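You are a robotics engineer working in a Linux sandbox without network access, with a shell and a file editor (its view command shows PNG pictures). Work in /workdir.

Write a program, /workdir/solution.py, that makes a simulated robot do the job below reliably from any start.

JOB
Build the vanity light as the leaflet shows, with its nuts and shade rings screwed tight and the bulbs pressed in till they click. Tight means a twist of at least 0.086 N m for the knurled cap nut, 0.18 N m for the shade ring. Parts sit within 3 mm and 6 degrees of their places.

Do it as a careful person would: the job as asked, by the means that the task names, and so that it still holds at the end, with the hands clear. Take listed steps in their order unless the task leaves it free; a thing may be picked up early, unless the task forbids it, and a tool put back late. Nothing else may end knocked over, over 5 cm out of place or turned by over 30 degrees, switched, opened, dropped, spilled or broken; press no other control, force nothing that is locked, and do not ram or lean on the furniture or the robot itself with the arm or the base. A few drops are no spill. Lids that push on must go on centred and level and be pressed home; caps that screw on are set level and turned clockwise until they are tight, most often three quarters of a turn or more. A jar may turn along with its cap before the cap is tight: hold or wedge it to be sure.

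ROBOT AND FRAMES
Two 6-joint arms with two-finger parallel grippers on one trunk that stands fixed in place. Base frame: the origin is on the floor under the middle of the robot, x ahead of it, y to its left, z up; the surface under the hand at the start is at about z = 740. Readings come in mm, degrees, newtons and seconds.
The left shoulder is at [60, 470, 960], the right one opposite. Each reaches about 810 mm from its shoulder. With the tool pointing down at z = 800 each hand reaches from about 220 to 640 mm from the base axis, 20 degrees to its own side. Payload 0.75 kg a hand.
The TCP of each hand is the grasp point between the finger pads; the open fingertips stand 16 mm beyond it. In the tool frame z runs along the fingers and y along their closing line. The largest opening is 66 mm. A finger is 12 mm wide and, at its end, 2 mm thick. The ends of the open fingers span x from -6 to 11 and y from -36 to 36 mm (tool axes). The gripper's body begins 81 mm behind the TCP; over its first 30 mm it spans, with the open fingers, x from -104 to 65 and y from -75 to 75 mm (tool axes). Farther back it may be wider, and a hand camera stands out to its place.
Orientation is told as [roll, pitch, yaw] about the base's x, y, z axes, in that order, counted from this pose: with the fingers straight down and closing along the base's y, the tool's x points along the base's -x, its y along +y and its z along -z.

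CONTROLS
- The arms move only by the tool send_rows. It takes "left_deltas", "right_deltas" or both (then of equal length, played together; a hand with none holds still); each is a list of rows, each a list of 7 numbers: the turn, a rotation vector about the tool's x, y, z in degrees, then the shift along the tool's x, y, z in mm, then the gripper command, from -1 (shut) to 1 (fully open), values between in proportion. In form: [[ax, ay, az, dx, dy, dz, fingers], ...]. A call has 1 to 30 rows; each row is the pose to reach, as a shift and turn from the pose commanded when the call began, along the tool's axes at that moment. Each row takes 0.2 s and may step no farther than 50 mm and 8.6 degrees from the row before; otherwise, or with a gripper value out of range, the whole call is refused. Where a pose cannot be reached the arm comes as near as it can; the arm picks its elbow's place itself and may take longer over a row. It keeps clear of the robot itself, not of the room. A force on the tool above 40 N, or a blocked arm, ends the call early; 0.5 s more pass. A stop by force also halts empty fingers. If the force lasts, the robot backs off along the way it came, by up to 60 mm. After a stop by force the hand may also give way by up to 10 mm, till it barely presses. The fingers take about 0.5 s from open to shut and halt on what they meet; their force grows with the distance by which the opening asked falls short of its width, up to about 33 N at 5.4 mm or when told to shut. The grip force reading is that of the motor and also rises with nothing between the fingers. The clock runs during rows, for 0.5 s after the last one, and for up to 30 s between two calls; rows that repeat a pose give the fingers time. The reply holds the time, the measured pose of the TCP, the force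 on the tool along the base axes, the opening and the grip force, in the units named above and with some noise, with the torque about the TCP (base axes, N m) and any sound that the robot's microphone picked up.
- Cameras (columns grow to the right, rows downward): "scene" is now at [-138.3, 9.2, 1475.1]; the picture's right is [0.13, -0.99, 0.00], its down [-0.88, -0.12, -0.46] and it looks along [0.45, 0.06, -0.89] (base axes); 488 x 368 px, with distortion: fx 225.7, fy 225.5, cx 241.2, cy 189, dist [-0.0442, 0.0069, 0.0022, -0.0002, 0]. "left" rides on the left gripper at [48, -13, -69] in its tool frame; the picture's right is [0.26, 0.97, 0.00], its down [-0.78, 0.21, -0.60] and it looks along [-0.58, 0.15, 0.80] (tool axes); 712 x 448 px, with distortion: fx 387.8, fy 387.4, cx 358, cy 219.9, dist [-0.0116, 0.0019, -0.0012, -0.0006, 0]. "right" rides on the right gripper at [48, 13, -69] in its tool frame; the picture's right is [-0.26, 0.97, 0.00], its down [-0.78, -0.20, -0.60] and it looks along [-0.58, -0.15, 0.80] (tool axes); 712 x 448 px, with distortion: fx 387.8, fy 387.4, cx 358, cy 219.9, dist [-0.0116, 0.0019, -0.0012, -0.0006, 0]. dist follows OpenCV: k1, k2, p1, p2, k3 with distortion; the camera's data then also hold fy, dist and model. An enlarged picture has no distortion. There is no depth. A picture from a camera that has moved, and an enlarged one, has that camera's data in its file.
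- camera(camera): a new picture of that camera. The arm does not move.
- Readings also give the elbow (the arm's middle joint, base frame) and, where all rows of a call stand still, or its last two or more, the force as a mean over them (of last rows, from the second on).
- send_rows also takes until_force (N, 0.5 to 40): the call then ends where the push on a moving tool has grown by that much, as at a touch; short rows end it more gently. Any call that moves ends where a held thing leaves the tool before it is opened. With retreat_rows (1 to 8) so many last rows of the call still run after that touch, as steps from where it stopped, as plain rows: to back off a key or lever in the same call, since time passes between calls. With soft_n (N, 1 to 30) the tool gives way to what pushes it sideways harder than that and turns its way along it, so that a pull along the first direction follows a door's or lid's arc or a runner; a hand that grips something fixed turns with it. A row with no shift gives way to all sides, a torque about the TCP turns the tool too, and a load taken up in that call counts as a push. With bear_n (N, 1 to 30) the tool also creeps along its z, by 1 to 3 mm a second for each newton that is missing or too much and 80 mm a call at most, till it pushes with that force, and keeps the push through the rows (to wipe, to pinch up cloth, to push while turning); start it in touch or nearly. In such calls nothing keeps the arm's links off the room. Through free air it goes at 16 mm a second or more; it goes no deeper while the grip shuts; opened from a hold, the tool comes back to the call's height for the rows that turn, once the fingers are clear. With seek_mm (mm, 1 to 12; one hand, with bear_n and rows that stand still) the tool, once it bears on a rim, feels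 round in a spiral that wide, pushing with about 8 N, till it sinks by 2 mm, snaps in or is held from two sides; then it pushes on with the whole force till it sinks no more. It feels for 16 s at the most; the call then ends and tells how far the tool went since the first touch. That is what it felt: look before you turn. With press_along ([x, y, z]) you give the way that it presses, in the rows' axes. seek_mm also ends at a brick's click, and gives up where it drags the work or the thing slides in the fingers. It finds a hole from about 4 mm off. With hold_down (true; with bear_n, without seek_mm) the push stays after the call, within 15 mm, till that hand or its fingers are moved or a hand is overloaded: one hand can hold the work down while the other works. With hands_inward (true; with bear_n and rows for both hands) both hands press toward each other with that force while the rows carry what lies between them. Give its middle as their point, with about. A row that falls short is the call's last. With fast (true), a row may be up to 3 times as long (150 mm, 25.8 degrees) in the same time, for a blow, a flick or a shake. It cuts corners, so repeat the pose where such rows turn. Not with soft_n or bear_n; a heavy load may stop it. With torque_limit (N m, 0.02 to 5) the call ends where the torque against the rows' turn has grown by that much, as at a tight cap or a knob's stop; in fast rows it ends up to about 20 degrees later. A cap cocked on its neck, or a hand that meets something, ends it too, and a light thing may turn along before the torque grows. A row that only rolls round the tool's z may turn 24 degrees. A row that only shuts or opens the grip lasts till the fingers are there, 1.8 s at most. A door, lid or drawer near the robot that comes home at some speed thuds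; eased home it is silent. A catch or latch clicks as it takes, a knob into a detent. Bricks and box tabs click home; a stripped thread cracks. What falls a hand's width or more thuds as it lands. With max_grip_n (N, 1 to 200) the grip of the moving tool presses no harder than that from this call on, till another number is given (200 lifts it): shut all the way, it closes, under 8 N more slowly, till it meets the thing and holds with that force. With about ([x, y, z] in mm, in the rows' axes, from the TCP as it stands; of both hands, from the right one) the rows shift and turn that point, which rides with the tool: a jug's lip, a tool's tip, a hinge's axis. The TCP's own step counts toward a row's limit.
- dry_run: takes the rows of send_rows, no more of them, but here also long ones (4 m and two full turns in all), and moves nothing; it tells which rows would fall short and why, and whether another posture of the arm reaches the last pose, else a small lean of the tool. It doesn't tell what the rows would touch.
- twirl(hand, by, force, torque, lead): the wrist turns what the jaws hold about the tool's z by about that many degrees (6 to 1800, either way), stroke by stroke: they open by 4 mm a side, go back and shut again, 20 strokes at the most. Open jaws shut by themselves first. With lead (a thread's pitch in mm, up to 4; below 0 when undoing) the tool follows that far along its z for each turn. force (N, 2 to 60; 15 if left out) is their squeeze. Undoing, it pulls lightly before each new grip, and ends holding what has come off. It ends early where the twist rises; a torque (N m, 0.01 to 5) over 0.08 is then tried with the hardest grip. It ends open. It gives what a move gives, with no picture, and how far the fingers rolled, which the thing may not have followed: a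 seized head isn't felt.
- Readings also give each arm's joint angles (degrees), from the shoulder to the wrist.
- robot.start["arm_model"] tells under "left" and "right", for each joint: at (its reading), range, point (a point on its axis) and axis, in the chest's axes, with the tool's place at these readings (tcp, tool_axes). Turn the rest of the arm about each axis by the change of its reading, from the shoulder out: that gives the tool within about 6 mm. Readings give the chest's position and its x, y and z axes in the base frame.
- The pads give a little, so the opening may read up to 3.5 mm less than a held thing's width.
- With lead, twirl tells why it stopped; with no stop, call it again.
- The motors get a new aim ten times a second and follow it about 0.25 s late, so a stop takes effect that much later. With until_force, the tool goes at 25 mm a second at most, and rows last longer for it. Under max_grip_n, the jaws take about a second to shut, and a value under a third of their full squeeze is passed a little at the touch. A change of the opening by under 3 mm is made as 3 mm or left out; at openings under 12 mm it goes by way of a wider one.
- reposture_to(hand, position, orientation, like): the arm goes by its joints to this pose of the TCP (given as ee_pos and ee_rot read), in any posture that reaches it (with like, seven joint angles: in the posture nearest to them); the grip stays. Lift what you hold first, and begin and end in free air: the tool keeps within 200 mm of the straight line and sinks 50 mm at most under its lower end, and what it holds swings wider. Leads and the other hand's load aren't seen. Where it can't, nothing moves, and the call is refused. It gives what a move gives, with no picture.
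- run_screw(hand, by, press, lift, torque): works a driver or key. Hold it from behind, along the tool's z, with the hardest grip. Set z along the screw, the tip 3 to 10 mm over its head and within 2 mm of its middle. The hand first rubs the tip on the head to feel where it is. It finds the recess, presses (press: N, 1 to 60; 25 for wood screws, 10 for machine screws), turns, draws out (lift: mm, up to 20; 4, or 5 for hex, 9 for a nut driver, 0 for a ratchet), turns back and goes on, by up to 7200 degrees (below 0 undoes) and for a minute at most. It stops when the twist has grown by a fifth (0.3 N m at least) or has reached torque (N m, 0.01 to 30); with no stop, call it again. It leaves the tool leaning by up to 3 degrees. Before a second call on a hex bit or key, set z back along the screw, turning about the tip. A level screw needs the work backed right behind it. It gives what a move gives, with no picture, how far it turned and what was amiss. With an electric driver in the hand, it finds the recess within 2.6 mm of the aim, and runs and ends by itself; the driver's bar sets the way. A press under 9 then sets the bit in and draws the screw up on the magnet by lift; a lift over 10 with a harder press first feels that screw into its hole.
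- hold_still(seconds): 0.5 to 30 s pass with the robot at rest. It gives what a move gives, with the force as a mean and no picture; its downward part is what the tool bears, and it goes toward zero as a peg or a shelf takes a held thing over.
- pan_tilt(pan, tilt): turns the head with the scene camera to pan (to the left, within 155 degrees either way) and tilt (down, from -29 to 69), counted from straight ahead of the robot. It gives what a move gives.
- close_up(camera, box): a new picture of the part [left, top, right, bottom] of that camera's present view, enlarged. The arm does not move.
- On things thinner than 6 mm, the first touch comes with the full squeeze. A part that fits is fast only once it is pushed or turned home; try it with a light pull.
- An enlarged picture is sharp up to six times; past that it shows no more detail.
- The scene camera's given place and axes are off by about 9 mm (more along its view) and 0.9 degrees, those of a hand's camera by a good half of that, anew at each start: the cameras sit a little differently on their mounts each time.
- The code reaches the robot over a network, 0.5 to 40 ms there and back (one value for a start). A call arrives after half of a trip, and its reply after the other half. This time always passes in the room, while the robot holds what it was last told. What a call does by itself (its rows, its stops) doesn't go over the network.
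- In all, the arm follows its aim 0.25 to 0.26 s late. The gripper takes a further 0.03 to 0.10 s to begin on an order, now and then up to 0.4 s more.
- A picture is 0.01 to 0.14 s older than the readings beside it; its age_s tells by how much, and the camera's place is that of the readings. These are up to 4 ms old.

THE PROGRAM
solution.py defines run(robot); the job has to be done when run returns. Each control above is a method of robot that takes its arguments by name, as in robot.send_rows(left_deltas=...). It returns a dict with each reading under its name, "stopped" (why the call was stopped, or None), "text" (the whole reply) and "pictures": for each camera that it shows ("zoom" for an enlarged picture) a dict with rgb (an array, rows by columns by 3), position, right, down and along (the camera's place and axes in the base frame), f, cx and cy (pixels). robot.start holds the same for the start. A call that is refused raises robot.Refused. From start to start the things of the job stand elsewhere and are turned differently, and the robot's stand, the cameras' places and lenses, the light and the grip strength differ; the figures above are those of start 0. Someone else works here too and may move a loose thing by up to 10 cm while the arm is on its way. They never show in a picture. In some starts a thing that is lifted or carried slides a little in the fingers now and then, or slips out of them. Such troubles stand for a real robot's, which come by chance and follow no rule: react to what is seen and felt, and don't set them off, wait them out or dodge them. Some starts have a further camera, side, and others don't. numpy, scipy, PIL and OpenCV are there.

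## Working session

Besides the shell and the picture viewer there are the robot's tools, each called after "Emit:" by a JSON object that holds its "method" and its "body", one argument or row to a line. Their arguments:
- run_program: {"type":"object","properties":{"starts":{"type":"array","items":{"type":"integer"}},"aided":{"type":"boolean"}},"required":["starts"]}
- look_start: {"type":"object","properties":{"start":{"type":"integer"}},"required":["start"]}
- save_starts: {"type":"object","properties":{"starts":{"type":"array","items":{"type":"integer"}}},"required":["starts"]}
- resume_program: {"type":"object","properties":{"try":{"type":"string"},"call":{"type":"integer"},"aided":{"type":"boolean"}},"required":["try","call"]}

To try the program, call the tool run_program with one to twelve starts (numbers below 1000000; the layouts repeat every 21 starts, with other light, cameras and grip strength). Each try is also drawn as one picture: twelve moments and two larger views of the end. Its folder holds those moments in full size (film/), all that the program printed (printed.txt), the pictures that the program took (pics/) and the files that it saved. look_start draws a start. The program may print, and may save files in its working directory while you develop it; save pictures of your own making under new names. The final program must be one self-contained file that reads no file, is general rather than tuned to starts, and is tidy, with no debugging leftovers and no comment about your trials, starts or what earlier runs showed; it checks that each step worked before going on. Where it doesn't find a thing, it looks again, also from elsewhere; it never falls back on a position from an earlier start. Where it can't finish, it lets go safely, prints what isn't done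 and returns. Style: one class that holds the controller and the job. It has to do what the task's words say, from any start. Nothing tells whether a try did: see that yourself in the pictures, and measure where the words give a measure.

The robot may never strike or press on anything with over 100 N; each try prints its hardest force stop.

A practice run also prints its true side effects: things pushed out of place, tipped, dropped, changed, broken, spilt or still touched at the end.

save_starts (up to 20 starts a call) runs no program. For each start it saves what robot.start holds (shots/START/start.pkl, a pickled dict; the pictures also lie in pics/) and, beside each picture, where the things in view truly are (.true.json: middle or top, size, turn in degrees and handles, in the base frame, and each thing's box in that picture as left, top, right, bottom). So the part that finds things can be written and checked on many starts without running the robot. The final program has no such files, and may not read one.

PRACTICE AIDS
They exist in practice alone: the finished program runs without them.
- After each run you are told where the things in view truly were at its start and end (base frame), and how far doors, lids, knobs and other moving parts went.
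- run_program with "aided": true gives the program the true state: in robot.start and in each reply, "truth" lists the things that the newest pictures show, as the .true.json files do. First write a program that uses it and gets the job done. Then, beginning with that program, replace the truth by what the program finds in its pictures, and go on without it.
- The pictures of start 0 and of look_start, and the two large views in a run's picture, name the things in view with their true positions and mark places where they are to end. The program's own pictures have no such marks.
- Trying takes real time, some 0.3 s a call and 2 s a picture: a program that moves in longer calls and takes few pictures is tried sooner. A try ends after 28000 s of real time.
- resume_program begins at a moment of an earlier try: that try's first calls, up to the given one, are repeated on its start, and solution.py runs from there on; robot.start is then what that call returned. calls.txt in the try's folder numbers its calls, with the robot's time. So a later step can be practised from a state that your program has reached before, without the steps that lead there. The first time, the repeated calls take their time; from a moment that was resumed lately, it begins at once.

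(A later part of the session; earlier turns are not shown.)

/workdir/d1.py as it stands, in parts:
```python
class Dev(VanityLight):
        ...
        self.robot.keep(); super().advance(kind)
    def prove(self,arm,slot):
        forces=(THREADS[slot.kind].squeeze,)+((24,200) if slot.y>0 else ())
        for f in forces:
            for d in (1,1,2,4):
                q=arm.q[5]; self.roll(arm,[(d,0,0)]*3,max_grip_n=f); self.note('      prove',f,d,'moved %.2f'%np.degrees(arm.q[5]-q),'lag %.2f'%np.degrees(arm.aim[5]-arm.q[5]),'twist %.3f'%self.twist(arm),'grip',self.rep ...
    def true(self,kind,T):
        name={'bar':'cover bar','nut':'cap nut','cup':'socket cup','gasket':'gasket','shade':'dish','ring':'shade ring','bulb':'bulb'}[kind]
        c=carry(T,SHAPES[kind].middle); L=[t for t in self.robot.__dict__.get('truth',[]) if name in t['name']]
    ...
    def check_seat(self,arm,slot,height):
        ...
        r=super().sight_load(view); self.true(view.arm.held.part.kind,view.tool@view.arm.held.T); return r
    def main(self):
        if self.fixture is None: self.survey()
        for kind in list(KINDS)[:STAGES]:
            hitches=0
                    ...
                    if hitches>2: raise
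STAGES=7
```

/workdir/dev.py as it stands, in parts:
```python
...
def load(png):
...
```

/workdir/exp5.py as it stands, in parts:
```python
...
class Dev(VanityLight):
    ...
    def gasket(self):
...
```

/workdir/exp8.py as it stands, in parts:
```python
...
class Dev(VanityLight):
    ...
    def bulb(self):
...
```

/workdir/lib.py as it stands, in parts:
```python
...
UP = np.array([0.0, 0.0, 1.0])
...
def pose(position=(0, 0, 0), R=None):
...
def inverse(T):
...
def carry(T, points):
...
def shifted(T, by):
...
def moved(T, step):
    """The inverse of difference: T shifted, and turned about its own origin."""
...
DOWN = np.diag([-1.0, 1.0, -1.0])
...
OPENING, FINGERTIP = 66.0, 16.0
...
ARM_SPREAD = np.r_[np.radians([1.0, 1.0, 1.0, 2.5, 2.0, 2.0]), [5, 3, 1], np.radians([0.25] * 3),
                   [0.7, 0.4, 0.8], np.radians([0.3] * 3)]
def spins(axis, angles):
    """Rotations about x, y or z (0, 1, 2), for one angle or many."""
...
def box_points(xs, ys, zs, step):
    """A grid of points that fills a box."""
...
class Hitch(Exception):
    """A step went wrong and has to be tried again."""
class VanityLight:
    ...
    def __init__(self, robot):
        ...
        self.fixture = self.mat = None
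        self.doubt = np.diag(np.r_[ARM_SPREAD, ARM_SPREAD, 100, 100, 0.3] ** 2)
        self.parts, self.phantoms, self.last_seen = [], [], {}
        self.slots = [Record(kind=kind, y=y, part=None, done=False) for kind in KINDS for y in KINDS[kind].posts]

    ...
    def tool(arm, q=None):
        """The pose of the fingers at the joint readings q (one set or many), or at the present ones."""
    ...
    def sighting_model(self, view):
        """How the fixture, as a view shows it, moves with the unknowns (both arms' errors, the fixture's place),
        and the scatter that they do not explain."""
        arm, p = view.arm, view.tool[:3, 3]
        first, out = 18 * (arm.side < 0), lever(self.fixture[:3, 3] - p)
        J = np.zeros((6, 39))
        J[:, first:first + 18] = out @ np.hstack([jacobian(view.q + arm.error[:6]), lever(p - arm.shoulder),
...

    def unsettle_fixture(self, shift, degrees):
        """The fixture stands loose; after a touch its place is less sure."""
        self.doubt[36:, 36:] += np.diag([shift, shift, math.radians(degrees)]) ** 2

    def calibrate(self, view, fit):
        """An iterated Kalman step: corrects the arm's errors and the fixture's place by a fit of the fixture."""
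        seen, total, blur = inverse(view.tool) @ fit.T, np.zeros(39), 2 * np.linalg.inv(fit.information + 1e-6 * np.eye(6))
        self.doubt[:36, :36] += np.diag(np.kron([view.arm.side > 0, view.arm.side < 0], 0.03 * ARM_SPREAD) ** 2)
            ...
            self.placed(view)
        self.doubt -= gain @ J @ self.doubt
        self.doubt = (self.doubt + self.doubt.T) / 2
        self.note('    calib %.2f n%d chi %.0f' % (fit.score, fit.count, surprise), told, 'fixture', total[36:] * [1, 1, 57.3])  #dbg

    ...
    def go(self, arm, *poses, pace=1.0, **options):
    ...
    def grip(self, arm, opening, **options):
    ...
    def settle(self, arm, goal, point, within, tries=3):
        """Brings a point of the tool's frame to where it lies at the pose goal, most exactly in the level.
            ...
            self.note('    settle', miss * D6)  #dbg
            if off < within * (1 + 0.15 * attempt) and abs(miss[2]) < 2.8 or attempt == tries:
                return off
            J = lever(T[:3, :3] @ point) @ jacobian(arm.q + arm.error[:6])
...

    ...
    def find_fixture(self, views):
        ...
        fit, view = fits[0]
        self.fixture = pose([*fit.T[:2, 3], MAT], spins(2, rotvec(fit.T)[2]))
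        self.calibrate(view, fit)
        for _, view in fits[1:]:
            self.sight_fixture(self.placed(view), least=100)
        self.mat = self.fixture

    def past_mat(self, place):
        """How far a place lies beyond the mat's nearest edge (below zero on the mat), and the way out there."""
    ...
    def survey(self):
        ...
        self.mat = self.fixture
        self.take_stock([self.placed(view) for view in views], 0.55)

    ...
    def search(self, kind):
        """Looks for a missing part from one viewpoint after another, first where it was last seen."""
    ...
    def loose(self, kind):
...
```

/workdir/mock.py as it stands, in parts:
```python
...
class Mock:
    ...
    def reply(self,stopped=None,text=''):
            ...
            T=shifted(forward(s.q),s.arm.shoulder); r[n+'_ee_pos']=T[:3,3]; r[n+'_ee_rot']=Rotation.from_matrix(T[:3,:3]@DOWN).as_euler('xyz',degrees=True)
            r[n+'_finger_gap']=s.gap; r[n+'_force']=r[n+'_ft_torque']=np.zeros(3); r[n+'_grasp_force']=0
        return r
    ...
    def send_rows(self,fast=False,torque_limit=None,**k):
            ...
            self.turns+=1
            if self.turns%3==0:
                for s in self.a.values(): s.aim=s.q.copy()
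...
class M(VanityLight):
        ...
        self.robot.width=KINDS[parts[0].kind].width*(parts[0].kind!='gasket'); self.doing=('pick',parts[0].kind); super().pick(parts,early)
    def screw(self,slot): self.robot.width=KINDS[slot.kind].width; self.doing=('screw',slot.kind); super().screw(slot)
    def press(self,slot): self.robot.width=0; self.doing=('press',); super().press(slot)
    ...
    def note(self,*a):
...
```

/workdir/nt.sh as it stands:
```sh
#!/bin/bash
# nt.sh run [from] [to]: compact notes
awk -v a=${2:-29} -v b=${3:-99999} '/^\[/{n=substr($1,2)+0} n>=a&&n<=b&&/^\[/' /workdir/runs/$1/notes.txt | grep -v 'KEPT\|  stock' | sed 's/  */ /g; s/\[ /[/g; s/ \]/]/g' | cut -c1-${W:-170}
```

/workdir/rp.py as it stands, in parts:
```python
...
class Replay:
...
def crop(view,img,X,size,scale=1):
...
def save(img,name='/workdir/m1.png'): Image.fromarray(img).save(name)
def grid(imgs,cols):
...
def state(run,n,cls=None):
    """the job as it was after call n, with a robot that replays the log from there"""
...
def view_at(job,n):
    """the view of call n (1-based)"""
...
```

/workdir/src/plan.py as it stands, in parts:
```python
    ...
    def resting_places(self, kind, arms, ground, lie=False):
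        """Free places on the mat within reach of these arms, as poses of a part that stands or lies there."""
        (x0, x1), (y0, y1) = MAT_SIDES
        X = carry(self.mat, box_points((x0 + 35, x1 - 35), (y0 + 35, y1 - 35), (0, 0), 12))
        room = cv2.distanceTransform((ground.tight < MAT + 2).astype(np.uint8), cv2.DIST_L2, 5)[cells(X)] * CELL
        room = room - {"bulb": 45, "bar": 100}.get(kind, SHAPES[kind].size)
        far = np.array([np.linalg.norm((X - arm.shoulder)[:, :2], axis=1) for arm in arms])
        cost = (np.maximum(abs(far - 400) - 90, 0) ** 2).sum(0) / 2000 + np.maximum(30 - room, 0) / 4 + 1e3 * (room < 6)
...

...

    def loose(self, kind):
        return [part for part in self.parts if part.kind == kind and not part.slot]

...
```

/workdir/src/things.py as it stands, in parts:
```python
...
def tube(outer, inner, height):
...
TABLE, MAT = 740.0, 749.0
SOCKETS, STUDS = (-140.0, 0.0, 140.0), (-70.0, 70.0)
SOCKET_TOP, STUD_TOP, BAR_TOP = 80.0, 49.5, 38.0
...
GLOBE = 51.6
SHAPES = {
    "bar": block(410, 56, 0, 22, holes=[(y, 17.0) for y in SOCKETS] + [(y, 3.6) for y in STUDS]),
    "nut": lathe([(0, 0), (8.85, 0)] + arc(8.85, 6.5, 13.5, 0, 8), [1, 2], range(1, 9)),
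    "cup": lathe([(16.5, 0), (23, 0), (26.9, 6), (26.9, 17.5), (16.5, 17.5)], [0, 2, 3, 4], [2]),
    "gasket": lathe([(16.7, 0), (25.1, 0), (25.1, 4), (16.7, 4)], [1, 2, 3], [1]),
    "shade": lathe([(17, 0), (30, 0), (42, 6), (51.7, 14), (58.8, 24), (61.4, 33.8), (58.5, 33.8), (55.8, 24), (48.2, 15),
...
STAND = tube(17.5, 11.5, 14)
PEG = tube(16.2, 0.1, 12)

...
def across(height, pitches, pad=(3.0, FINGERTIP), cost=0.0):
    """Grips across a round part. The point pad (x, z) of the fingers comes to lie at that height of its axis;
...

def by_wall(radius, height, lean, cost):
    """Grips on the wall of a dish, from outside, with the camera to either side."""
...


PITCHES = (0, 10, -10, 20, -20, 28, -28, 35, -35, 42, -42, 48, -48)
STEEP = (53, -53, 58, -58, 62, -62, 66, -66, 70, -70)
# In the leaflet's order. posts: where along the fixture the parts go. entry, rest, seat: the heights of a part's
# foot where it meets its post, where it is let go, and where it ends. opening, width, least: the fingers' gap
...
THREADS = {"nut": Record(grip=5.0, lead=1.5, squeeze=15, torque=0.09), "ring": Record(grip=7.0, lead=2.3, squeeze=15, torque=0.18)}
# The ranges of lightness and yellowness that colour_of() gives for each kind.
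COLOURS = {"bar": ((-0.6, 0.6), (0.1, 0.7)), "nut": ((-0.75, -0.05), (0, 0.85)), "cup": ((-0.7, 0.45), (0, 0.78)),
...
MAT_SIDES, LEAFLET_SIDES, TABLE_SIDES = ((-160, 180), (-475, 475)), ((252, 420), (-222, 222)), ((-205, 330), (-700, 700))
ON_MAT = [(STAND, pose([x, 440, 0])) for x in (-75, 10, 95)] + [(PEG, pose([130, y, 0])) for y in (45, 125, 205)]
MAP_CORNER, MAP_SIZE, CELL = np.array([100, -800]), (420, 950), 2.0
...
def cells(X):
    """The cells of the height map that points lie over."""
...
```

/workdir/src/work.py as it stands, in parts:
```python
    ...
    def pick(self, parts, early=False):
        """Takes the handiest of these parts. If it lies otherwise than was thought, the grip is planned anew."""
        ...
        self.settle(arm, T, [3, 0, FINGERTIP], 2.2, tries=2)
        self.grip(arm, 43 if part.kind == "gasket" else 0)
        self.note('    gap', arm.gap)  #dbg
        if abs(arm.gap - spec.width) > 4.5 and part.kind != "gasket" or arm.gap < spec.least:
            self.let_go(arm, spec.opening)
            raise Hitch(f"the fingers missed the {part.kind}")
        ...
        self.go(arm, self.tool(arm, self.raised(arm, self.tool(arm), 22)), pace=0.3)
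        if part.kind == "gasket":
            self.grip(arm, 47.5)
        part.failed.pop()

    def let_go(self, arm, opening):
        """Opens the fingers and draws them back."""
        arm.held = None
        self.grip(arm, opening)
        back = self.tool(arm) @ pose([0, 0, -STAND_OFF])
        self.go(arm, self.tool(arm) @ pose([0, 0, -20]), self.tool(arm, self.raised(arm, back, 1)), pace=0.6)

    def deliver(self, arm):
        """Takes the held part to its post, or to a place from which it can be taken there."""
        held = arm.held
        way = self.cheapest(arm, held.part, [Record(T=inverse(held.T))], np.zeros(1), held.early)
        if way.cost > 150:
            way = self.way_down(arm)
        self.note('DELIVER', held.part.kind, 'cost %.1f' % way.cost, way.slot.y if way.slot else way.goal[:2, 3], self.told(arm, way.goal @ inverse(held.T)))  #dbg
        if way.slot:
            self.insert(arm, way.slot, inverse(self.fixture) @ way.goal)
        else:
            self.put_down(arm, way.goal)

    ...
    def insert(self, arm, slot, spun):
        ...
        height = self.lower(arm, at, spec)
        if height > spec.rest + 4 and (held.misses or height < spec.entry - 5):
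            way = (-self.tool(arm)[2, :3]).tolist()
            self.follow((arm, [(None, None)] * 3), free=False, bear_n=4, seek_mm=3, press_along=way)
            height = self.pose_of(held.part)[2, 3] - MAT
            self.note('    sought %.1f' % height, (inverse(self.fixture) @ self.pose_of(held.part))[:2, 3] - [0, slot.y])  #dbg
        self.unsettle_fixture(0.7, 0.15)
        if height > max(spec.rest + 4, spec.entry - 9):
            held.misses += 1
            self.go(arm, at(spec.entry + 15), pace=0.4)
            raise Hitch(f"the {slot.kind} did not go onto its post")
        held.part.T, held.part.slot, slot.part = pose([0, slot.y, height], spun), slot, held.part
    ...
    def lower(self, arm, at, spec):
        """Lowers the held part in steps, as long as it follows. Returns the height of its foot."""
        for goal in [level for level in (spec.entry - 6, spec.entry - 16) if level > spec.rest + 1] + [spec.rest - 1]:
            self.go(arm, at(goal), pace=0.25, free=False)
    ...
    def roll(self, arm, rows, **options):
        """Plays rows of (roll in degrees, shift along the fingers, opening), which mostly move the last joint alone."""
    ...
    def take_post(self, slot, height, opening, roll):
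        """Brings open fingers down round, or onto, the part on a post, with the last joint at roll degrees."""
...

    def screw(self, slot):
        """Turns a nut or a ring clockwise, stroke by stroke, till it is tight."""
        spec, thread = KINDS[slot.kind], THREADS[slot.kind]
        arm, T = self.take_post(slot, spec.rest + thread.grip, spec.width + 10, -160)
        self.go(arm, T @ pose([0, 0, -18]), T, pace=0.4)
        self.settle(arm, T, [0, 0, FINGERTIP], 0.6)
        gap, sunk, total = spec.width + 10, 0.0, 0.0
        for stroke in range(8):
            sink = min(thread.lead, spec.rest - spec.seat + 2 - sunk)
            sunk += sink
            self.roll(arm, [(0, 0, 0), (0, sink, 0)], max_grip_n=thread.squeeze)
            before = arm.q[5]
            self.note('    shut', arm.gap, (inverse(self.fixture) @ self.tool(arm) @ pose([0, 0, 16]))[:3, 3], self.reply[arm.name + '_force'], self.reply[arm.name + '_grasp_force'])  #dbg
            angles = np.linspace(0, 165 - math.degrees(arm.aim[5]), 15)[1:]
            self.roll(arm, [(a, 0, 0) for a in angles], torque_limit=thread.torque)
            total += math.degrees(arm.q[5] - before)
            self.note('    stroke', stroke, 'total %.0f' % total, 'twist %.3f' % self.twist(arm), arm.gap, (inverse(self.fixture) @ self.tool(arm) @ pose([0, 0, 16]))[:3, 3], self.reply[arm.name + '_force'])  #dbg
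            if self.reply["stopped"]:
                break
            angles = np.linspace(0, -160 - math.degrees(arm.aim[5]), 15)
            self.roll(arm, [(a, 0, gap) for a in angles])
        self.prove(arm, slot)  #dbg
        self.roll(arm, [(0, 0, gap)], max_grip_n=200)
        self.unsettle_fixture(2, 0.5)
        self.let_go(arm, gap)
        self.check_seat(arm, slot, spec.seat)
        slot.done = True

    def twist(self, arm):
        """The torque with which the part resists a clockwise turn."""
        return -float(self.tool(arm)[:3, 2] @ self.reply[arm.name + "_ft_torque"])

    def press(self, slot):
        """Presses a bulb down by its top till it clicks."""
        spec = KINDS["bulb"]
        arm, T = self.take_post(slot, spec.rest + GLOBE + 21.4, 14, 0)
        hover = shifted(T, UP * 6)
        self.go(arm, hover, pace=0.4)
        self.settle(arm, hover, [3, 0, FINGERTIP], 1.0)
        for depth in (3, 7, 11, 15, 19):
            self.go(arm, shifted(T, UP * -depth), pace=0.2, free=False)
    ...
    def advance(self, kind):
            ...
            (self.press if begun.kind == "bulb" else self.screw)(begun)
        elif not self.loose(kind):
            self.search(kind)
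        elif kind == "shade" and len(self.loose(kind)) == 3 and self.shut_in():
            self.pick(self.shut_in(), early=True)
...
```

```bash
cd /workdir && cat > tr.py <<'E'
"""tr.py run from to name x y: truth track of the thing nearest (x,y), with the tool's roll"""
import pickle,sys,numpy as np
s,log=pickle.load(open(f'runs/{sys.argv[1]}/log.pkl','rb')); p=np.array(list(map(float,sys.argv[5:7]))); out=[]
base=int(open(f'runs/{sys.argv[1]}/notes.txt').readline().split()[0][1:]) if 'RESUME=' in open(f'runs/{sys.argv[1]}/solution.py').read() else 0
for i,(n,k,r,st) in enumerate(log,1+base):
    L=[t for t in r.get('truth',[]) if sys.argv[4] in t['name']]
    if int(sys.argv[2])<=i<=int(sys.argv[3]) and L:
        t=min(L,key=lambda t:np.linalg.norm(p-t['centre'][:2])); out.append('%d: %s y%.0f t%d|%s'%(i,','.join('%.0f'%v for v in t['centre']),t['yaw'],t['tilt'],r.get('left_ee_rot',[0,0,''])[2]))
print('  '.join(out))
E
python3 tr.py 015_start9 124 166 nut 493 270; echo; python3 tr.py 015_start1 84 124 nut 443 220; echo; python3 tr.py 015_start9 234 239 gasket 623 405;  python3 tr.py 015_start9 242 245 gasket 623 325; python3 tr.py 015_start9 250 251 gasket 623 245; python3 - <<'E'
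import pickle
A=pickle.load(open('alltruth.pkl','rb'))
import numpy as np
for s in range(20):
    g=np.mean([t['centre'] for t in A[s] if 'gasket' in t['name']],0)-[130,125,0]
    print(s,[(int(t['centre'][0]-g[0]),int(t['centre'][1]-g[1]),int(t['centre'][2]),t['tilt']) for t in A[s] if 'bulb' in t['name']])
E
```

```text
124: 493,270,801 y50 t0|-28.9  125: 493,270,801 y50 t0|-28.8  126: 493,270,801 y50 t0|-28.9  127: 493,270,801 y50 t0|-29.0  128: 493,270,801 y50 t0|  129: 493,270,801 y50 t0|133.7  130: 493,270,801 y50 t0|  131: 493,270,801 y50 t0|134.0  132: 493,270,801 y50 t0|134.3  133: 493,270,801 y80 t0|169.9  134: 493,270,801 y80 t0|133.4  135: 493,270,801 y86 t0|134.2  136: 493,270,800 y123 t0|169.8  137: 493,270,800 y122 t0|133.2  138: 493,270,800 y125 t0|134.1  139: 493,270,799 y167 t0|169.7  140: 493,270,799 y167 t0|133.2  141: 493,270,799 y171 t0|134.0  142: 492,270,798 y-146 t0|170.0  143: 492,270,798 y-146 t0|133.3  144: 492,270,798 y-145 t0|134.0  145: 492,270,798 y-101 t0|169.9  146: 492,270,798 y-102 t0|133.3  147: 492,270,798 y-99 t0|134.1  148: 492,270,797 y-56 t0|170.0  149: 492,270,797 y-57 t0|133.2  150: 492,270,797 y-54 t0|133.9  151: 492,270,796 y48 t0|-129.9  152: 492,270,796 y48 t0|-129.7  153: 492,270,796 y48 t0|-130.8  154: 492,270,796 y46 t0|-132.7  155: 492,270,796 y43 t0|-136.6  156: 492,270,796 y42 t0|-137.4  157: 492,270,796 y41 t0|-138.5  158: 492,270,796 y40 t0|-140.1  159: 492,270,796 y35 t0|-145.0  160: 492,270,796 y34 t0|-145.5  161: 492,270,796 y34 t0|-146.4  162: 492,270,796 y31 t0|-148.9  163: 492,270,796 y28 t0|-152.1  164: 492,270,796 y28 t0|-152.2  165: 492,270,796 y28 t0|-152.2  166: 492,270,796 y28 t0|-152.9

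84: 444,220,811 y-83 t1|-32.0  85: 443,220,801 y-83 t0|-32.3  86: 443,220,801 y-80 t0|-31.8  87: 443,220,801 y-80 t0|-31.7  88: 443,220,801 y-80 t0|-31.6  89: 443,220,801 y-80 t0|  90: 443,220,801 y-80 t0|125.9  91: 443,220,801 y-80 t0|  92: 443,220,801 y-80 t0|126.0  93: 443,220,801 y-80 t0|125.8  94: 443,220,801 y-80 t0|125.8  95: 443,220,801 y-80 t0|125.9  96: 443,220,801 y-47 t0|160.8  97: 443,220,801 y-47 t0|124.8  98: 443,220,801 y-49 t0|125.4  99: 443,220,800 y-15 t0|161.2  100: 443,220,800 y-15 t0|124.9  101: 443,220,800 y-10 t0|125.6  102: 443,220,799 y27 t0|161.2  103: 443,220,799 y26 t0|124.7  104: 443,220,799 y28 t0|125.3  105: 443,220,798 y74 t0|161.6  106: 443,220,798 y73 t0|124.6  107: 443,220,798 y77 t0|125.5  108: 443,220,798 y118 t0|161.0  109: 443,220,798 y118 t0|124.6  110: 443,220,798 y121 t0|125.5  111: 443,220,797 y-55 t0|-57.2  112: 443,220,797 y-55 t0|-57.2  113: 443,220,797 y-56 t0|-57.9  114: 443,220,797 y-58 t0|-59.9  115: 443,220,797 y-62 t0|-64.1  116: 443,220,797 y-63 t0|-64.6  117: 443,220,797 y-64 t0|-66.0  118: 443,220,797 y-66 t0|-68.1  119: 443,220,797 y-70 t0|-72.1  120: 443,220,797 y-71 t0|-72.9  121: 443,220,797 y-72 t0|-73.8  122: 443,220,797 y-74 t0|-76.2  123: 443,220,797 y-78 t0|-80.3  124: 443,220,797 y-78 t0|-80.3

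234: 623,405,759 y90 t0|-8.5  235: 624,405,760 y90 t3|-8.5  236: 624,405,759 y92 t0|-8.6  237: 624,405,759 y92 t0|-8.6  238: 624,405,759 y92 t0|-8.9  239: 624,405,759 y92 t0|
242: 623,325,760 y90 t2|-8.7  243: 623,325,759 y89 t0|-8.7  244: 623,325,759 y89 t0|-16.7  245: 623,325,759 y89 t0|-18.8
250: 623,244,760 y90 t3|-18.0  251: 624,244,761 y93 t7|-18.3
0 [(85, 559, 759, 76), (-35, 549, 759, 76)]
1 [(6, 537, 759, 76), (122, 594, 759, 76)]
2 [(-110, 570, 759, 76), (142, 529, 759, 76)]
3 [(-46, 518, 759, 76), (141, 459, 768, 75)]
4 [(-27, 510, 759, 76), (106, 569, 759, 76)]
5 [(-101, 524, 759, 76), (69, 494, 763, 90)]
6 [(159, 468, 767, 71), (24, 525, 759, 76)]
7 [(-171, 432, 763, 92), (253, 349, 759, 76)]
8 [(88, 513, 759, 76), (250, 356, 759, 76)]
9 [(168, 495, 763, 91), (-163, 482, 765, 64)]
10 [(-174, 264, 763, 90), (253, 326, 759, 76)]
11 [(46, 446, 772, 90), (-140, 446, 768, 75)]
12 [(-25, 505, 759, 76), (280, 345, 759, 76), (142, 516, 759, 76)]
13 [(-116, 466, 771, 87), (150, 426, 768, 76)]
14 [(-123, 484, 763, 93), (10, 521, 759, 76)]
15 [(0, 536, 759, 76), (-161, 485, 763, 91)]
16 [(-102, 522, 759, 76), (-29, 512, 759, 76)]
17 [(-161, 408, 764, 96), (-38, 526, 759, 76)]
18 [(216, 262, 759, 76), (43, 566, 759, 76)]
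19 [(56, 310, 768, 76), (77, 545, 759, 76)]
```

```bash
cd /workdir && ls exp*.py; grep -n -i 'gasket' runs/013_start*/notes.txt runs/010_start5/notes.txt runs/012*/notes.txt | cut -c1-200 | head -20; grep -n -i -A14 'def .*gasket' runs/013_start47/solution.py | tail -40 | cut -c1-220
```

```text
exp1.py
exp2.py
exp3.py
exp4.py
exp5.py
exp6.py
exp7.py
exp8.py
runs/013_start26/notes.txt:1:[10 7.3] [('lamp cover bar', (327.0, 50.0, 760.0)), ('socket cup', (344.0, -206.0, 758.0)), ('shade gasket', (573.0, 255.0, 759.0)), ('frosted dish shade', (370.0, 375.0, 
runs/013_start47/notes.txt:1:[10 7.9] [('lamp cover bar', (327.0, 50.0, 760.0)), ('socket cup', (344.0, -206.0, 758.0)), ('shade gasket', (573.0, 255.0, 759.0)), ('frosted dish shade', (370.0, 375.0, 
runs/013_start47/notes.txt:5:[13 13.0]    truth shade gasket [130. 205.  10.] in tool [-0.55  1.62 75.21] 90.0 0
runs/013_start47/notes.txt:6:[13 13.0] fit gasket 0.78 176 [-0.1   7.54  0.3  -0.02 -0.38 -0.  ] in tool [ 2.12  8.67 76.91]
runs/013_start47/notes.txt:12:[21 21.3]    truth shade gasket [128. 205.  38.] in tool [-0.12 -8.09 14.17] 100.0 3
runs/013_start47/notes.txt:13:[21 21.3] fit gasket 0.14 187 [ 0.9   1.23 -0.15  0.31 -3.61 -0.03] in tool [-0.06  0.84 11.01]
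runs/013_start47/notes.txt:22:    self.upright(L,'gasket','gasket',573,255,-1.5,64); T=self.onto(L,0,SOCKET_TOP+3); self.down(L,T,[8,25]); self.look(L); self.leave(L,60,'gasket',0,35)
runs/013_start5/notes.txt:1:[10 7.5] [('lamp cover bar', (327.0, 50.0, 760.0)), ('socket cup', (344.0, -206.0, 758.0)), ('shade gasket', (573.0, 255.0, 759.0)), ('frosted dish shade', (370.0, 375.0, 7
runs/010_start5/notes.txt:66:[137 120.5]    truth shade gasket [130. 205.  10.] in tool [ 3.79  1.11 74.42] 90.0 0
runs/010_start5/notes.txt:71:[147 129.5]    truth shade gasket [137. 203.  12.] in tool [ 1.76 -2.58 53.68] 91.0 23
runs/010_start5/notes.txt:72:[147 129.5] inhand gasket 0.12 153 [-0.85  0.89  1.05  0.75  0.3  -0.  ] [ 0.59  0.89 15.36]
runs/010_start5/notes.txt:77:[152 132.5] inhand gasket 0.15 133 [-0.76  0.9  -0.26  0.69  0.5   0.  ] [-0.17  1.78 15.11]
runs/010_start5/notes.txt:155:    self.bar(); self.nut(); self.cup(); self.gasket(); self.shade(); self.ring(); self.bulb()
runs/012_start26/notes.txt:1:[10 7.3] [('lamp cover bar', (327.0, 50.0, 760.0)), ('socket cup', (344.0, -206.0, 758.0)), ('shade gasket', (573.0, 255.0, 759.0)), ('frosted dish shade', (370.0, 375.0, 
runs/012_start47/notes.txt:1:[10 7.8] [('lamp cover bar', (327.0, 50.0, 760.0)), ('socket cup', (344.0, -206.0, 758.0)), ('shade gasket', (573.0, 255.0, 759.0)), ('frosted dish shade', (370.0, 375.0, 
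runs/012_start47/notes.txt:5:[13 12.7]    truth shade gasket [130. 205.  10.] in tool [-0.33  0.97 76.12] 90.0 0
runs/012_start47/notes.txt:6:[13 12.7] fit gasket 0.25 181 [ 2.54 -1.56 -4.18  0.1   0.03 -0.  ] in tool [-3.25  0.41 82.3 ]
runs/012_start47/notes.txt:15:    self.upright(L,'gasket','gasket',573,255,-1.5,64); T=self.onto(L,0,SOCKET_TOP+3); self.down(L,T,[8,25]); self.look(L); self.leave(L,60,'gasket',0,35)
runs/012_start5/notes.txt:1:[10 7.5] [('lamp cover bar', (327.0, 50.0, 760.0)), ('socket cup', (344.0, -206.0, 758.0)), ('shade gasket', (573.0, 255.0, 759.0)), ('frosted dish shade', (370.0, 375.0, 7
```

```bash
cd /workdir && cut -c1-200 runs/013_start47/notes.txt | sed -n 5,14p; python3 lg.py 013_start47 14 22 | sed 's/  */ /g; s/, /,/g'; grep -n -A16 'def upright' exp8.py | cut -c1-200; cat > t3.py <<'E'
from rp import *
ims=[]
job=state('015_start9',231); v=view_at(job,233); p=min(job.loose('gasket'),key=lambda p:-p.T[1,3]); c=p.T[:3,3]+[2.6,-10,3]
ims.append(crop(v,cv2.resize(v.rgb,None,fx=2,fy=2,interpolation=cv2.INTER_CUBIC),c,460,2))
import glob
R=Replay('013_start47')
for n,l in enumerate(R.log,1):
    for c,p in l[2]['pictures'].items():
        if n>=20: ims.append(cv2.resize(np.array(Image.open(p['file']).convert('RGB'))[:330,120:580],None,fx=1.4,fy=1.4))
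save(grid(ims,2))
E
rm -f m1.png; python3 t3.py
```

```text
[13 13.0]    truth shade gasket [130. 205.  10.] in tool [-0.55  1.62 75.21] 90.0 0
[13 13.0] fit gasket 0.78 176 [-0.1   7.54  0.3  -0.02 -0.38 -0.  ] in tool [ 2.12  8.67 76.91]
[14 14.3] pre tcp [130.42 211.93  27.64] err [-0.74 -0.11 -3.16  0.06  0.2   0.02] F [3.5, -2.0, 1.6] Tz 0.05 q6 -0.8 gap 66.0 grip 0.1
[17 16.5] settle 1.623104187821146
[18 17.4] at tcp [131.38 212.38  20.49] err [ 0.17  0.35 -2.32  0.2   0.04 -0.02] F [3.7, -1.1, 2.4] Tz -0.01 q6 -0.9 gap 66.0 grip 0.0
[19 19.1] shut tcp [130.44 212.99  19.15] err [-0.77  0.96 -3.65  0.04  0.2   0.27] F [-3.9, 0.7, 2.6] Tz -0.02 q6 -1.0 gap 49.5 grip 27.8
[20 21.3] lifted tcp [130.76 213.25  52.39] err [ 0.32  0.27  3.24 -0.09  0.12  0.5 ] F [6.1, -1.5, -3.5] Tz 0.01 q6 -1.3 gap 24.5 grip 26.9
[21 21.3]    truth shade gasket [128. 205.  38.] in tool [-0.12 -8.09 14.17] 100.0 3
[21 21.3] fit gasket 0.14 187 [ 0.9   1.23 -0.15  0.31 -3.61 -0.03] in tool [-0.06  0.84 11.01]
[21 21.3] Traceback (most recent call last):
14 14.3 3 [-0.6 -0.4 -0.3 2.4 11.7 56.3 0.9] [571.8,254.5,779.4] [-2.9,0.2,-19.8] q [21.8 53.6 58.1 3.1 68.4 0.8] g 66.0 0.1 F [3.5,-2.0,1.6] [0.02,0.14,0.05] 
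15 15.0 1 [ 0. -0.3 0.1 -4. -0.4 -7.3 0.9] [572.7,255.6,779.5] [-2.9,0.4,-19.7] q [21.6 53.9 57.6 3.1 68.9 0.8] g 66.0 0.0 F [-12.1,4.1,1.3] [-0.09,-0.14,0.06] 
16 15.8 1 [ 0. 0.1 0.6 -0.5 -5.4 -2.2 0.9] [573.6,253.3,783.9] [-2.9,0.3,-20.3] q [21.8 53.9 56.7 3.1 69.7 0.4] g 66.0 0.0 F [-11.7,5.1,0.9] [-0.11,-0.2,0.07] 
17 16.5 1 [-0.2 0.4 0.1 1.3 0.7 -0. 0.9] [574.1,254.2,783.9] [-2.6,0.3,-20.5] q [21.8 53.9 56.6 2.8 69.8 0.3] g 66.0 0.1 F [-5.9,2.6,1.8] [-0.11,-0.15,0.05] 
18 17.4 2 [ 0.4 -0.2 -1.5 2.9 4.4 16.8 0.9] [572.8,255.0,772.2] [-2.7,0.1,-19.8] q [21.8 54.4 58. 2.9 67.7 0.8] g 66.0 0.0 F [3.7,-1.1,2.4] [0.12,0.12,-0.01] 
19 19.1 1 [ 0. 0. 0. 0. 0. 0. -1.] [571.9,255.6,770.9] [-2.9,0.2,-19.5] q [21.7 54.4 58.3 3.1 67.4 0.9] g 49.5 27.8 F [-3.9,0.7,2.6] [0.1,-0.08,-0.02] 
20 21.3 4 [ 0.2 -2.6 0.3 -7.6 -3.5 -55.7 -1. ] [572.0,255.7,804.2] [-3.1,0.3,-19.2] q [21.6 51.5 57.3 3.3 71.5 1.3] g 24.5 26.9 F [6.1,-1.5,-3.5] [-0.03,0.13,0.01] 
80:    def upright(self,a,kind,name,x,y,tips,open_to,q6=0,**k):
81-        grip=pose([0,0,tips+16],DOWN)@pose([-1.5,0,0]); self.pick(a,kind,self.spun(a,self.foot(name,x,y),grip,q6),grip,open_to,**k)
82-    def tz(self,a): self.note('      torque about tool z %.3f'%(self.tool(a)[:3,2]@self.reply[a.name+'_ft_torque']))
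83-    def screw(self,a,open_to,limit):
84-        o=2*open_to/66-1; total=0
85-        for stroke in range(5):
86-            n=int((math.radians(166)-a.q[5])/math.radians(24)); self.note('stroke rows',n)
87-            for part in (n//2,n-n//2):
88-                q=a.q[5]; self.rows(a,[[0,0,24*(i+1),0,0,0,-1] for i in range(part)],bear_n=3,torque_limit=limit); total+=a.q[5]-q; self.tz(a); self.note('total',np.degrees(total))
89-                if self.reply['stopped']: break
90-            self.look(a)
91-            if self.reply['stopped']: break
92-            back=(np.degrees(a.q[5])+160)/5
93-            self.rows(a,[[0,0,0,0,0,0,o]]); self.rows(a,[[0,0,-back*(i+1),0,0,0,o] for i in range(5)],fast=True); self.rows(a,[[0,0,0,0,0,0,-1]])
94-        self.look(a,zoom=True); self.last=None; self.robot.keep()
95-        for d in (2,2,2,2):
96-            self.rows(a,[[0,0,d,0,0,0,-1]]*3); self.tz(a)
```

View /workdir/m1.png

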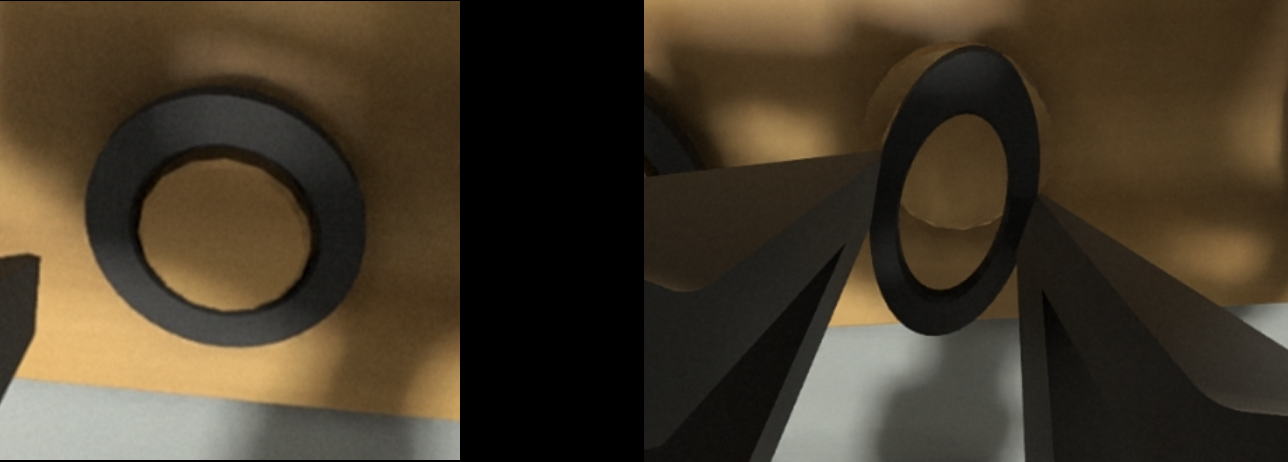

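```bash
cd /workdir
python3 - <<'E'
from sub import sub
# ---- mat as a state of the filter
sub('job',"""        self.doubt = np.diag(np.r_[ARM_SPREAD, ARM_SPREAD, 100, 100, 0.3] ** 2)
""","""        self.doubt = np.diag(np.r_[ARM_SPREAD, ARM_SPREAD, np.zeros(6)] ** 2)
        self.doubt[36:, 36:] = np.kron(np.ones((2, 2)), np.diag([100, 100, 0.3]) ** 2)
""")
sub('job',"(both arms' errors, the fixture's place),\n        and the scatter","(both arms' errors, the fixture's and\n        the mat's place), and the scatter")
sub('job',"J = np.zeros((6, 39))","J = np.zeros((6, 42))")
sub('job',"self.doubt[36:, 36:] += np.diag([shift","self.doubt[36:39, 36:39] += np.diag([shift")
sub('job',"np.zeros(39)","np.zeros(42)")
sub('job',"""        self.doubt -= gain @ J @ self.doubt
""","""        was, self.mat = self.mat, moved(self.mat, np.r_[total[39:41], 0, 0, 0, total[41]])
        for part in self.parts:
            part.T = part.T if part.slot else self.mat @ inverse(was) @ part.T
        self.doubt -= gain @ J @ self.doubt
""")
sub('job',"total[36:] * [1, 1, 57.3]","total[36:39] * [1, 1, 57.3]")
sub('survey',"        self.fixture = pose([*fit.T[:2, 3], MAT]","        self.fixture = self.mat = pose([*fit.T[:2, 3], MAT]")
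sub('survey',"""least=100)
        self.mat = self.fixture
""","""least=100)
""")
sub('survey',"""        self.mat = self.fixture
        self.take_stock""","""        self.take_stock""")
# ---- settle leaves small height errors alone
sub('job',"""            if off < within * (1 + 0.15 * attempt) and abs(miss[2]) < 2.8 or attempt == tries:
""","""            miss[2] *= not -2.5 < miss[2] < 4.5
            if off < within * (1 + 0.15 * attempt) and not miss[2] or attempt == tries:
""")
# ---- things
sub('things',"PEG = tube(16.2, 0.1, 12)","PEG = tube(24.7, 0.1, 8)")
sub('things','''def by_wall(''','''def by_tips(pitches):
    """Grips across a flat ring, with the lowest corner of the fingertips just above its foot."""
    shifts = np.clip(0.15 * np.array(pitches), -3, 3)
    return [across(1.2 + (5 - abs(shift)) * math.sin(math.radians(abs(pitch))), [pitch], (4.2 - shift, FINGERTIP))[0]
            for pitch, shift in zip(pitches, shifts)]


def by_wall(''')
s=open('src/things.py').read()
a=s.index("# In the leaflet's order."); b=s.index("# The ranges of lightness")
s=s[:a]+'''# In the leaflet's order. posts: where along the fixture the parts go. entry, caught, rest, seat: the heights of a
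# part's foot where it meets its post, below which it is safely on it, where it is let go, and where it ends.
# opening, width, least: the fingers' gap on the way to a part, on it, and below which it is gone.
KINDS = {
    "bar": Record(posts=(0.0,), entry=59.5, caught=45.0, rest=16.0, seat=16.0, opening=66, width=55.5, least=50,
                  grips=[Record(T=pose(UP * 22, spins(2, math.pi / 2) @ DOWN), cost=0.0)]),
    "nut": Record(posts=STUDS, entry=STUD_TOP, caught=47.0, rest=43.0, seat=BAR_TOP, opening=32, width=17.0, least=12,
                  grips=across(5, PITCHES) + across(10, PITCHES, cost=1.5) + across(7, STEEP + FLAT, (3, 13), 1.0)),
    "cup": Record(posts=SOCKETS, entry=SOCKET_TOP, caught=67.0, rest=BAR_TOP, seat=BAR_TOP, opening=66, width=52.5, least=44,
                  grips=across(9, PITCHES) + across(9, STEEP, cost=1.0)),
    "gasket": Record(posts=SOCKETS, entry=SOCKET_TOP, caught=74.0, rest=58.0, seat=55.5, opening=63, width=45.5, least=0,
                     grips=by_tips(PITCHES)),
    "shade": Record(posts=SOCKETS, entry=SOCKET_TOP, caught=68.0, rest=59.5, seat=59.5, opening=20, width=3.6, least=1.0,
                    grips=by_wall(57.3, 23.7, 18, 0.0) + by_wall(55.2, 21.0, 30, 2.0) + by_wall(55.2, 22.0, 42, 6.0)),
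    "ring": Record(posts=SOCKETS, entry=SOCKET_TOP, caught=75.5, rest=71.0, seat=64.0, opening=59, width=44.3, least=38,
                   grips=across(8, PITCHES) + across(12, PITCHES[5:] + STEEP, cost=1.5)),
    "bulb": Record(posts=SOCKETS, entry=SOCKET_TOP, caught=76.0, rest=71.0, seat=68.2, opening=58, width=44.0, least=38,
                   grips=across(GLOBE, (0, -10, -20, -30, -37, -44, -51, -58, -65, -77, -90, -102, -114), (3, 8))
                   + across(GLOBE, (30, 40, 50, 60), (3, 8), 6.0)),
}
# grip: the fingertips' height above the foot. pitch in mm a turn, squeeze in N. stop: the growth of the torque that
# ends a stroke, and tight: the reading that proves the part tight, with the wrist's friction and a margin (N m).
THREADS = {"nut": Record(grip=6.0, pitch=0.8, squeeze=15, stop=0.1, tight=0.17),
           "ring": Record(grip=8.0, pitch=2.5, squeeze=15, stop=0.16, tight=0.28)}
'''+s[b:]
s=s.replace("STEEP = (53,","FLAT = (80, -80, 90, -90, 100, -100, 110, -110, 120, -120, 130, -130)\nSTEEP = (53,")
s=s.replace("ON_MAT = [","BESIDE_MAT = ((-110, 130), (525, 590))\nON_MAT = [")
open('src/things.py','w').write(s)
# ---- resting places
s=open('src/plan.py').read()
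a=s.index("        (x0, x1), (y0, y1) = MAT_SIDES\n        X = carry(self.mat, box_points((x0 + 35"); b=s.index("        far = np.array([np.linalg.norm((X - arm.shoulder)")
s=s[:a]+'''        X, room = [], []
        for sides, level in [(MAT_SIDES, MAT)] + [(BESIDE_MAT, TABLE)] * (kind == "bulb"):
            X.append(carry(self.mat, box_points(*sides, (level - MAT,) * 2, 12)))
            room.append(cv2.distanceTransform((abs(ground.tight - level) < 2).astype(np.uint8), cv2.DIST_L2, 5)[cells(X[-1])] * CELL)
        X, room = np.concatenate(X), np.concatenate(room) - {"bulb": 45, "bar": 100}.get(kind, SHAPES[kind].size)
        if kind == "bulb":
            room = np.minimum(room, (carry(inverse(self.mat), X)[:, 0] - TABLE_SIDES[0][0] - 90) / 2)
'''+s[b:]
s=s.replace('Free places on the mat within reach','Free places within reach')
s=s.replace('''    def loose(self, kind):''','''    def perched(self):
        """The bulbs whose globes lie so near the mat's edge that they may roll off it."""
        return [bulb for bulb in self.loose("bulb") if not bulb.failed and -28 < self.past_mat(carry(bulb.T, UP * GLOBE))[0] < 8]

    def loose(self, kind):''')
open('src/plan.py','w').write(s)
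# ---- work
sub('work','''        self.grip(arm, 43 if part.kind == "gasket" else 0)
        self.note('    gap', arm.gap)  #dbg
        if abs(arm.gap - spec.width) > 4.5 and part.kind != "gasket" or arm.gap < spec.least:
''','''        got = self.pinch(arm, T) if part.kind == "gasket" else self.grip(arm, 0) or abs(arm.gap - spec.width) < 4.5
        self.note('    gap', arm.gap)  #dbg
        if not got or arm.gap < spec.least:
''')
sub('work','''        if part.kind == "gasket":
            self.grip(arm, 47.5)
        part.failed.pop()
''','''        if part.kind == "gasket":
            self.grip(arm, 47.7)
        part.failed.pop()

    def pinch(self, arm, T):
        """Closes on a gasket. The grip force tells it from the post under it and from the air over it,
        and the height is changed till it is met."""
        for _ in range(5):
            high = self.tool(arm)[2, 3] - T[2, 3]
            if high < -1.2:
                self.go(arm, shifted(T, UP * 10), shifted(T, UP * 3), pace=0.4)
            if abs(high) > 1.2:
                self.go(arm, T, pace=0.2)
            self.grip(arm, 44.5)
            force = self.reply[arm.name + "_grasp_force"]
            self.note('    pinch', self.tool(arm)[2, 3] - T[2, 3], arm.gap, force)  #dbg
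            if 1.5 < force and arm.gap < 47.5:
                return True
            T = pose([*T[:2, 3], self.tool(arm)[2, 3] + (2.2 if force > 1.5 else -2.0)], T)
            self.grip(arm, KINDS["gasket"].opening)
        return False
''')
sub('work','''        if height > spec.rest + 4 and (held.misses or height < spec.entry - 5):
''','''        if height > spec.caught and (held.misses or height < spec.entry - 5):
''')
sub('work','''[:2, 3] - [0, slot.y])  #dbg
        self.unsettle_fixture(0.7, 0.15)
        if height > max(spec.rest + 4, spec.entry - 9):
''','''[:2, 3] - [0, slot.y])  #dbg
            if spec.rest + 4 < height < spec.caught:
                self.go(arm, shifted(self.tool(arm), UP * (spec.rest - height)), pace=0.25, free=False)
        self.unsettle_fixture(0.7, 0.15)
        if height > spec.caught:
''')
sub('work',"if level > spec.rest + 1] + [spec.rest - 1]:","if level > spec.rest + 2] + [spec.rest - 1]:")
s=open('src/work.py').read()
a=s.index("    def screw(self, slot):"); b=s.index("    def twist(self, arm):")
s=s[:a]+'''    def screw(self, slot):
        """Turns a nut or a ring clockwise, stroke by stroke, till it is tight or the hand has to be set anew."""
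        spec, thread = KINDS[slot.kind], THREADS[slot.kind]
        gap = spec.width + 11

        def foot(more=0):
            return max(spec.rest - thread.pitch * (slot.turned + more) / 360, spec.seat)

        arm, T = self.take_post(slot, foot() + thread.grip + 1, gap, -165)
        self.go(arm, T @ pose([0, 0, -18]), T, pace=0.4)
        self.settle(arm, T, [0, 0, FINGERTIP], 0.8)
        while True:
            tips = carry(inverse(self.fixture) @ self.tool(arm), [0, 0, FINGERTIP])
            self.roll(arm, [(0, 0, 0), (0, np.clip(tips[2] - thread.grip - foot(200), 0, 3), 0)], max_grip_n=thread.squeeze)
            self.note('    shut', arm.gap, tips, self.reply[arm.name + '_force'], self.reply[arm.name + '_grasp_force'])  #dbg
            if arm.gap < spec.width - 2.5:
                slot.turned += 200
                break
            before = arm.q[5]
            self.roll(arm, [(a, 0, 0) for a in self.sweep(arm, 140)], torque_limit=thread.stop)
            slot.turned += math.degrees(arm.q[5] - before)
            tips = carry(inverse(self.fixture) @ self.tool(arm), [0, 0, FINGERTIP])
            self.note('    stroke total %.0f' % slot.turned, 'twist %.3f' % self.twist(arm), arm.gap, tips, self.reply[arm.name + '_force'])  #dbg
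            if self.reply["stopped"] or self.twist(arm) > 0.7 * thread.tight:
                slot.done = self.tighten(arm, thread) and tips[2] > spec.seat + 1.5
                self.prove(arm, slot)  #dbg
                break
            if not spec.seat + 3 < tips[2] < foot() + thread.grip + 4 or slot.turned > 720 + 360 * (spec.rest - spec.seat) / thread.pitch:
                break
            self.roll(arm, [(0, 0, gap)] + [(a, 0, gap) for a in self.sweep(arm, -165)])
        self.unsettle_fixture(2, 0.5)
        self.roll(arm, [(0, 0, gap)], max_grip_n=200)
        self.let_go(arm, gap)
        if slot.done:
            self.check_seat(arm, slot, spec.seat)
        elif slot.turned > 720 + 360 * (spec.rest - spec.seat) / thread.pitch:
            slot.turned -= 600
            raise Hitch(f"the {slot.kind} does not get tight")

    @staticmethod
    def sweep(arm, end):
        """The rolls, row by row, that take the last joint to an angle."""
        by = end - math.degrees(arm.aim[5])
        return np.linspace(0, by, math.ceil(abs(by) / 23.9) + 1)[1:]

    def tighten(self, arm, thread):
        """Turns on in small steps with the hardest grip. Tells whether the torque proved the part tight."""
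        twists = []
        while arm.aim[5] < math.radians(170):
            self.roll(arm, [(0, 0, 0)] * (not twists) + [(5, 0, 0)], max_grip_n=200)
            twists.append(self.twist(arm))
            self.note('      tighten %.3f' % twists[-1])  #dbg
            if len(twists) > 1 and min(twists[-2:]) > thread.tight:
                return True
            if len(twists) > 3 and np.mean(twists[-3:]) < 0.45 * thread.tight or len(twists) > 24:
                break
        return False

'''+s[b:]
s=s.replace('''        elif not self.loose(kind):
            self.search(kind)
''','''        elif self.perched() and kind != "bulb":
            self.pick(self.perched(), early=True)
        elif not self.loose(kind):
            self.search(kind)
''')
s=s.replace('''        self.let_go(arm, gap)
        if slot.done:''','''        self.let_go(arm, gap)
        if slot.done:''')
s=s.replace('''        arm.held = None
        self.grip(arm, opening)
''','''        arm.held = None
        if arm.opening != opening:
            self.grip(arm, opening)
''')
open('src/work.py','w').write(s)
sub('job',"part=None, done=False)","part=None, done=False, turned=0.0)")
s=open('d1.py').read()
a=s.index("    def prove("); b=s.index("    def true(")
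s=s[:a]+'''    def prove(self,arm,slot):
        if not slot.done or slot.y<=0: return
        gap=KINDS[slot.kind].width+11
        self.roll(arm,[(0,0,gap)]+[(a,0,gap) for a in self.sweep(arm,0)]); self.roll(arm,[(0,0,0)],max_grip_n=200)
        for k in range(10):
            self.roll(arm,[(8,0,0)]*2); self.note('      prove twist %.3f'%self.twist(arm),'tips',carry(inverse(self.fixture)@self.tool(arm),[0,0,16]))
'''+s[b:]
s=s.replace("for kind in list(KINDS)[:STAGES]:","for kind in [k for k in KINDS if k not in SKIP.get(self.number(),())]:")
s=s.replace("    def main(self):","    def number(self): return int(os.getcwd().split('start')[-1])\n    def main(self):").replace("STAGES=7","SKIP={4:('nut',),6:('nut',)}")
open('d1.py','w').write(s)
sub('mock.py',"r[n+'_force']=r[n+'_ft_torque']=np.zeros(3); r[n+'_grasp_force']=0","r[n+'_force']=np.zeros(3); r[n+'_ft_torque']=UP*.4*(self.turns>2); r[n+'_grasp_force']=5")
sub('mock.py',"if self.turns%3==0:","if self.turns>2:")
sub('mock.py',"def screw(self,slot): self.robot.width","def screw(self,slot): self.robot.turns=0; self.robot.width")
E
python3 build.py lib; (python3 mock.py 0 6 9 13 > /tmp/a.txt 2>&1 & python3 mock.py 11 12 19 3 > /tmp/b.txt 2>&1; wait; cat /tmp/a.txt /tmp/b.txt | cut -c1-260 | head -40)
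```

```text
0 robot s 547 calls 347 pics 85 real 14 {('fly', 'deliver', 'bulb'): (-1, 486)}
6 robot s 570 calls 363 pics 89 real 17 {('fly', 'deliver', 'bar'): (0, 33)}
9 robot s 531 calls 338 pics 83 real 14 {}
13 robot s 532 calls 337 pics 83 real 13 {}
11 robot s 487 calls 306 pics 77 real 12 {}
12 robot s 558 calls 352 pics 85 real 14 {('pick', 'bulb'): (2, 484)}
19 robot s 551 calls 348 pics 85 real 15 {('fly', 'deliver', 'ring'): (2, 379)}
3 robot s 552 calls 346 pics 83 real 13 {('pick', 'ring'): (-1, 280), ('fly', 'deliver', 'shade'): (3, 327), ('fly', 'deliver', 'ring'): (2, 436)}
```

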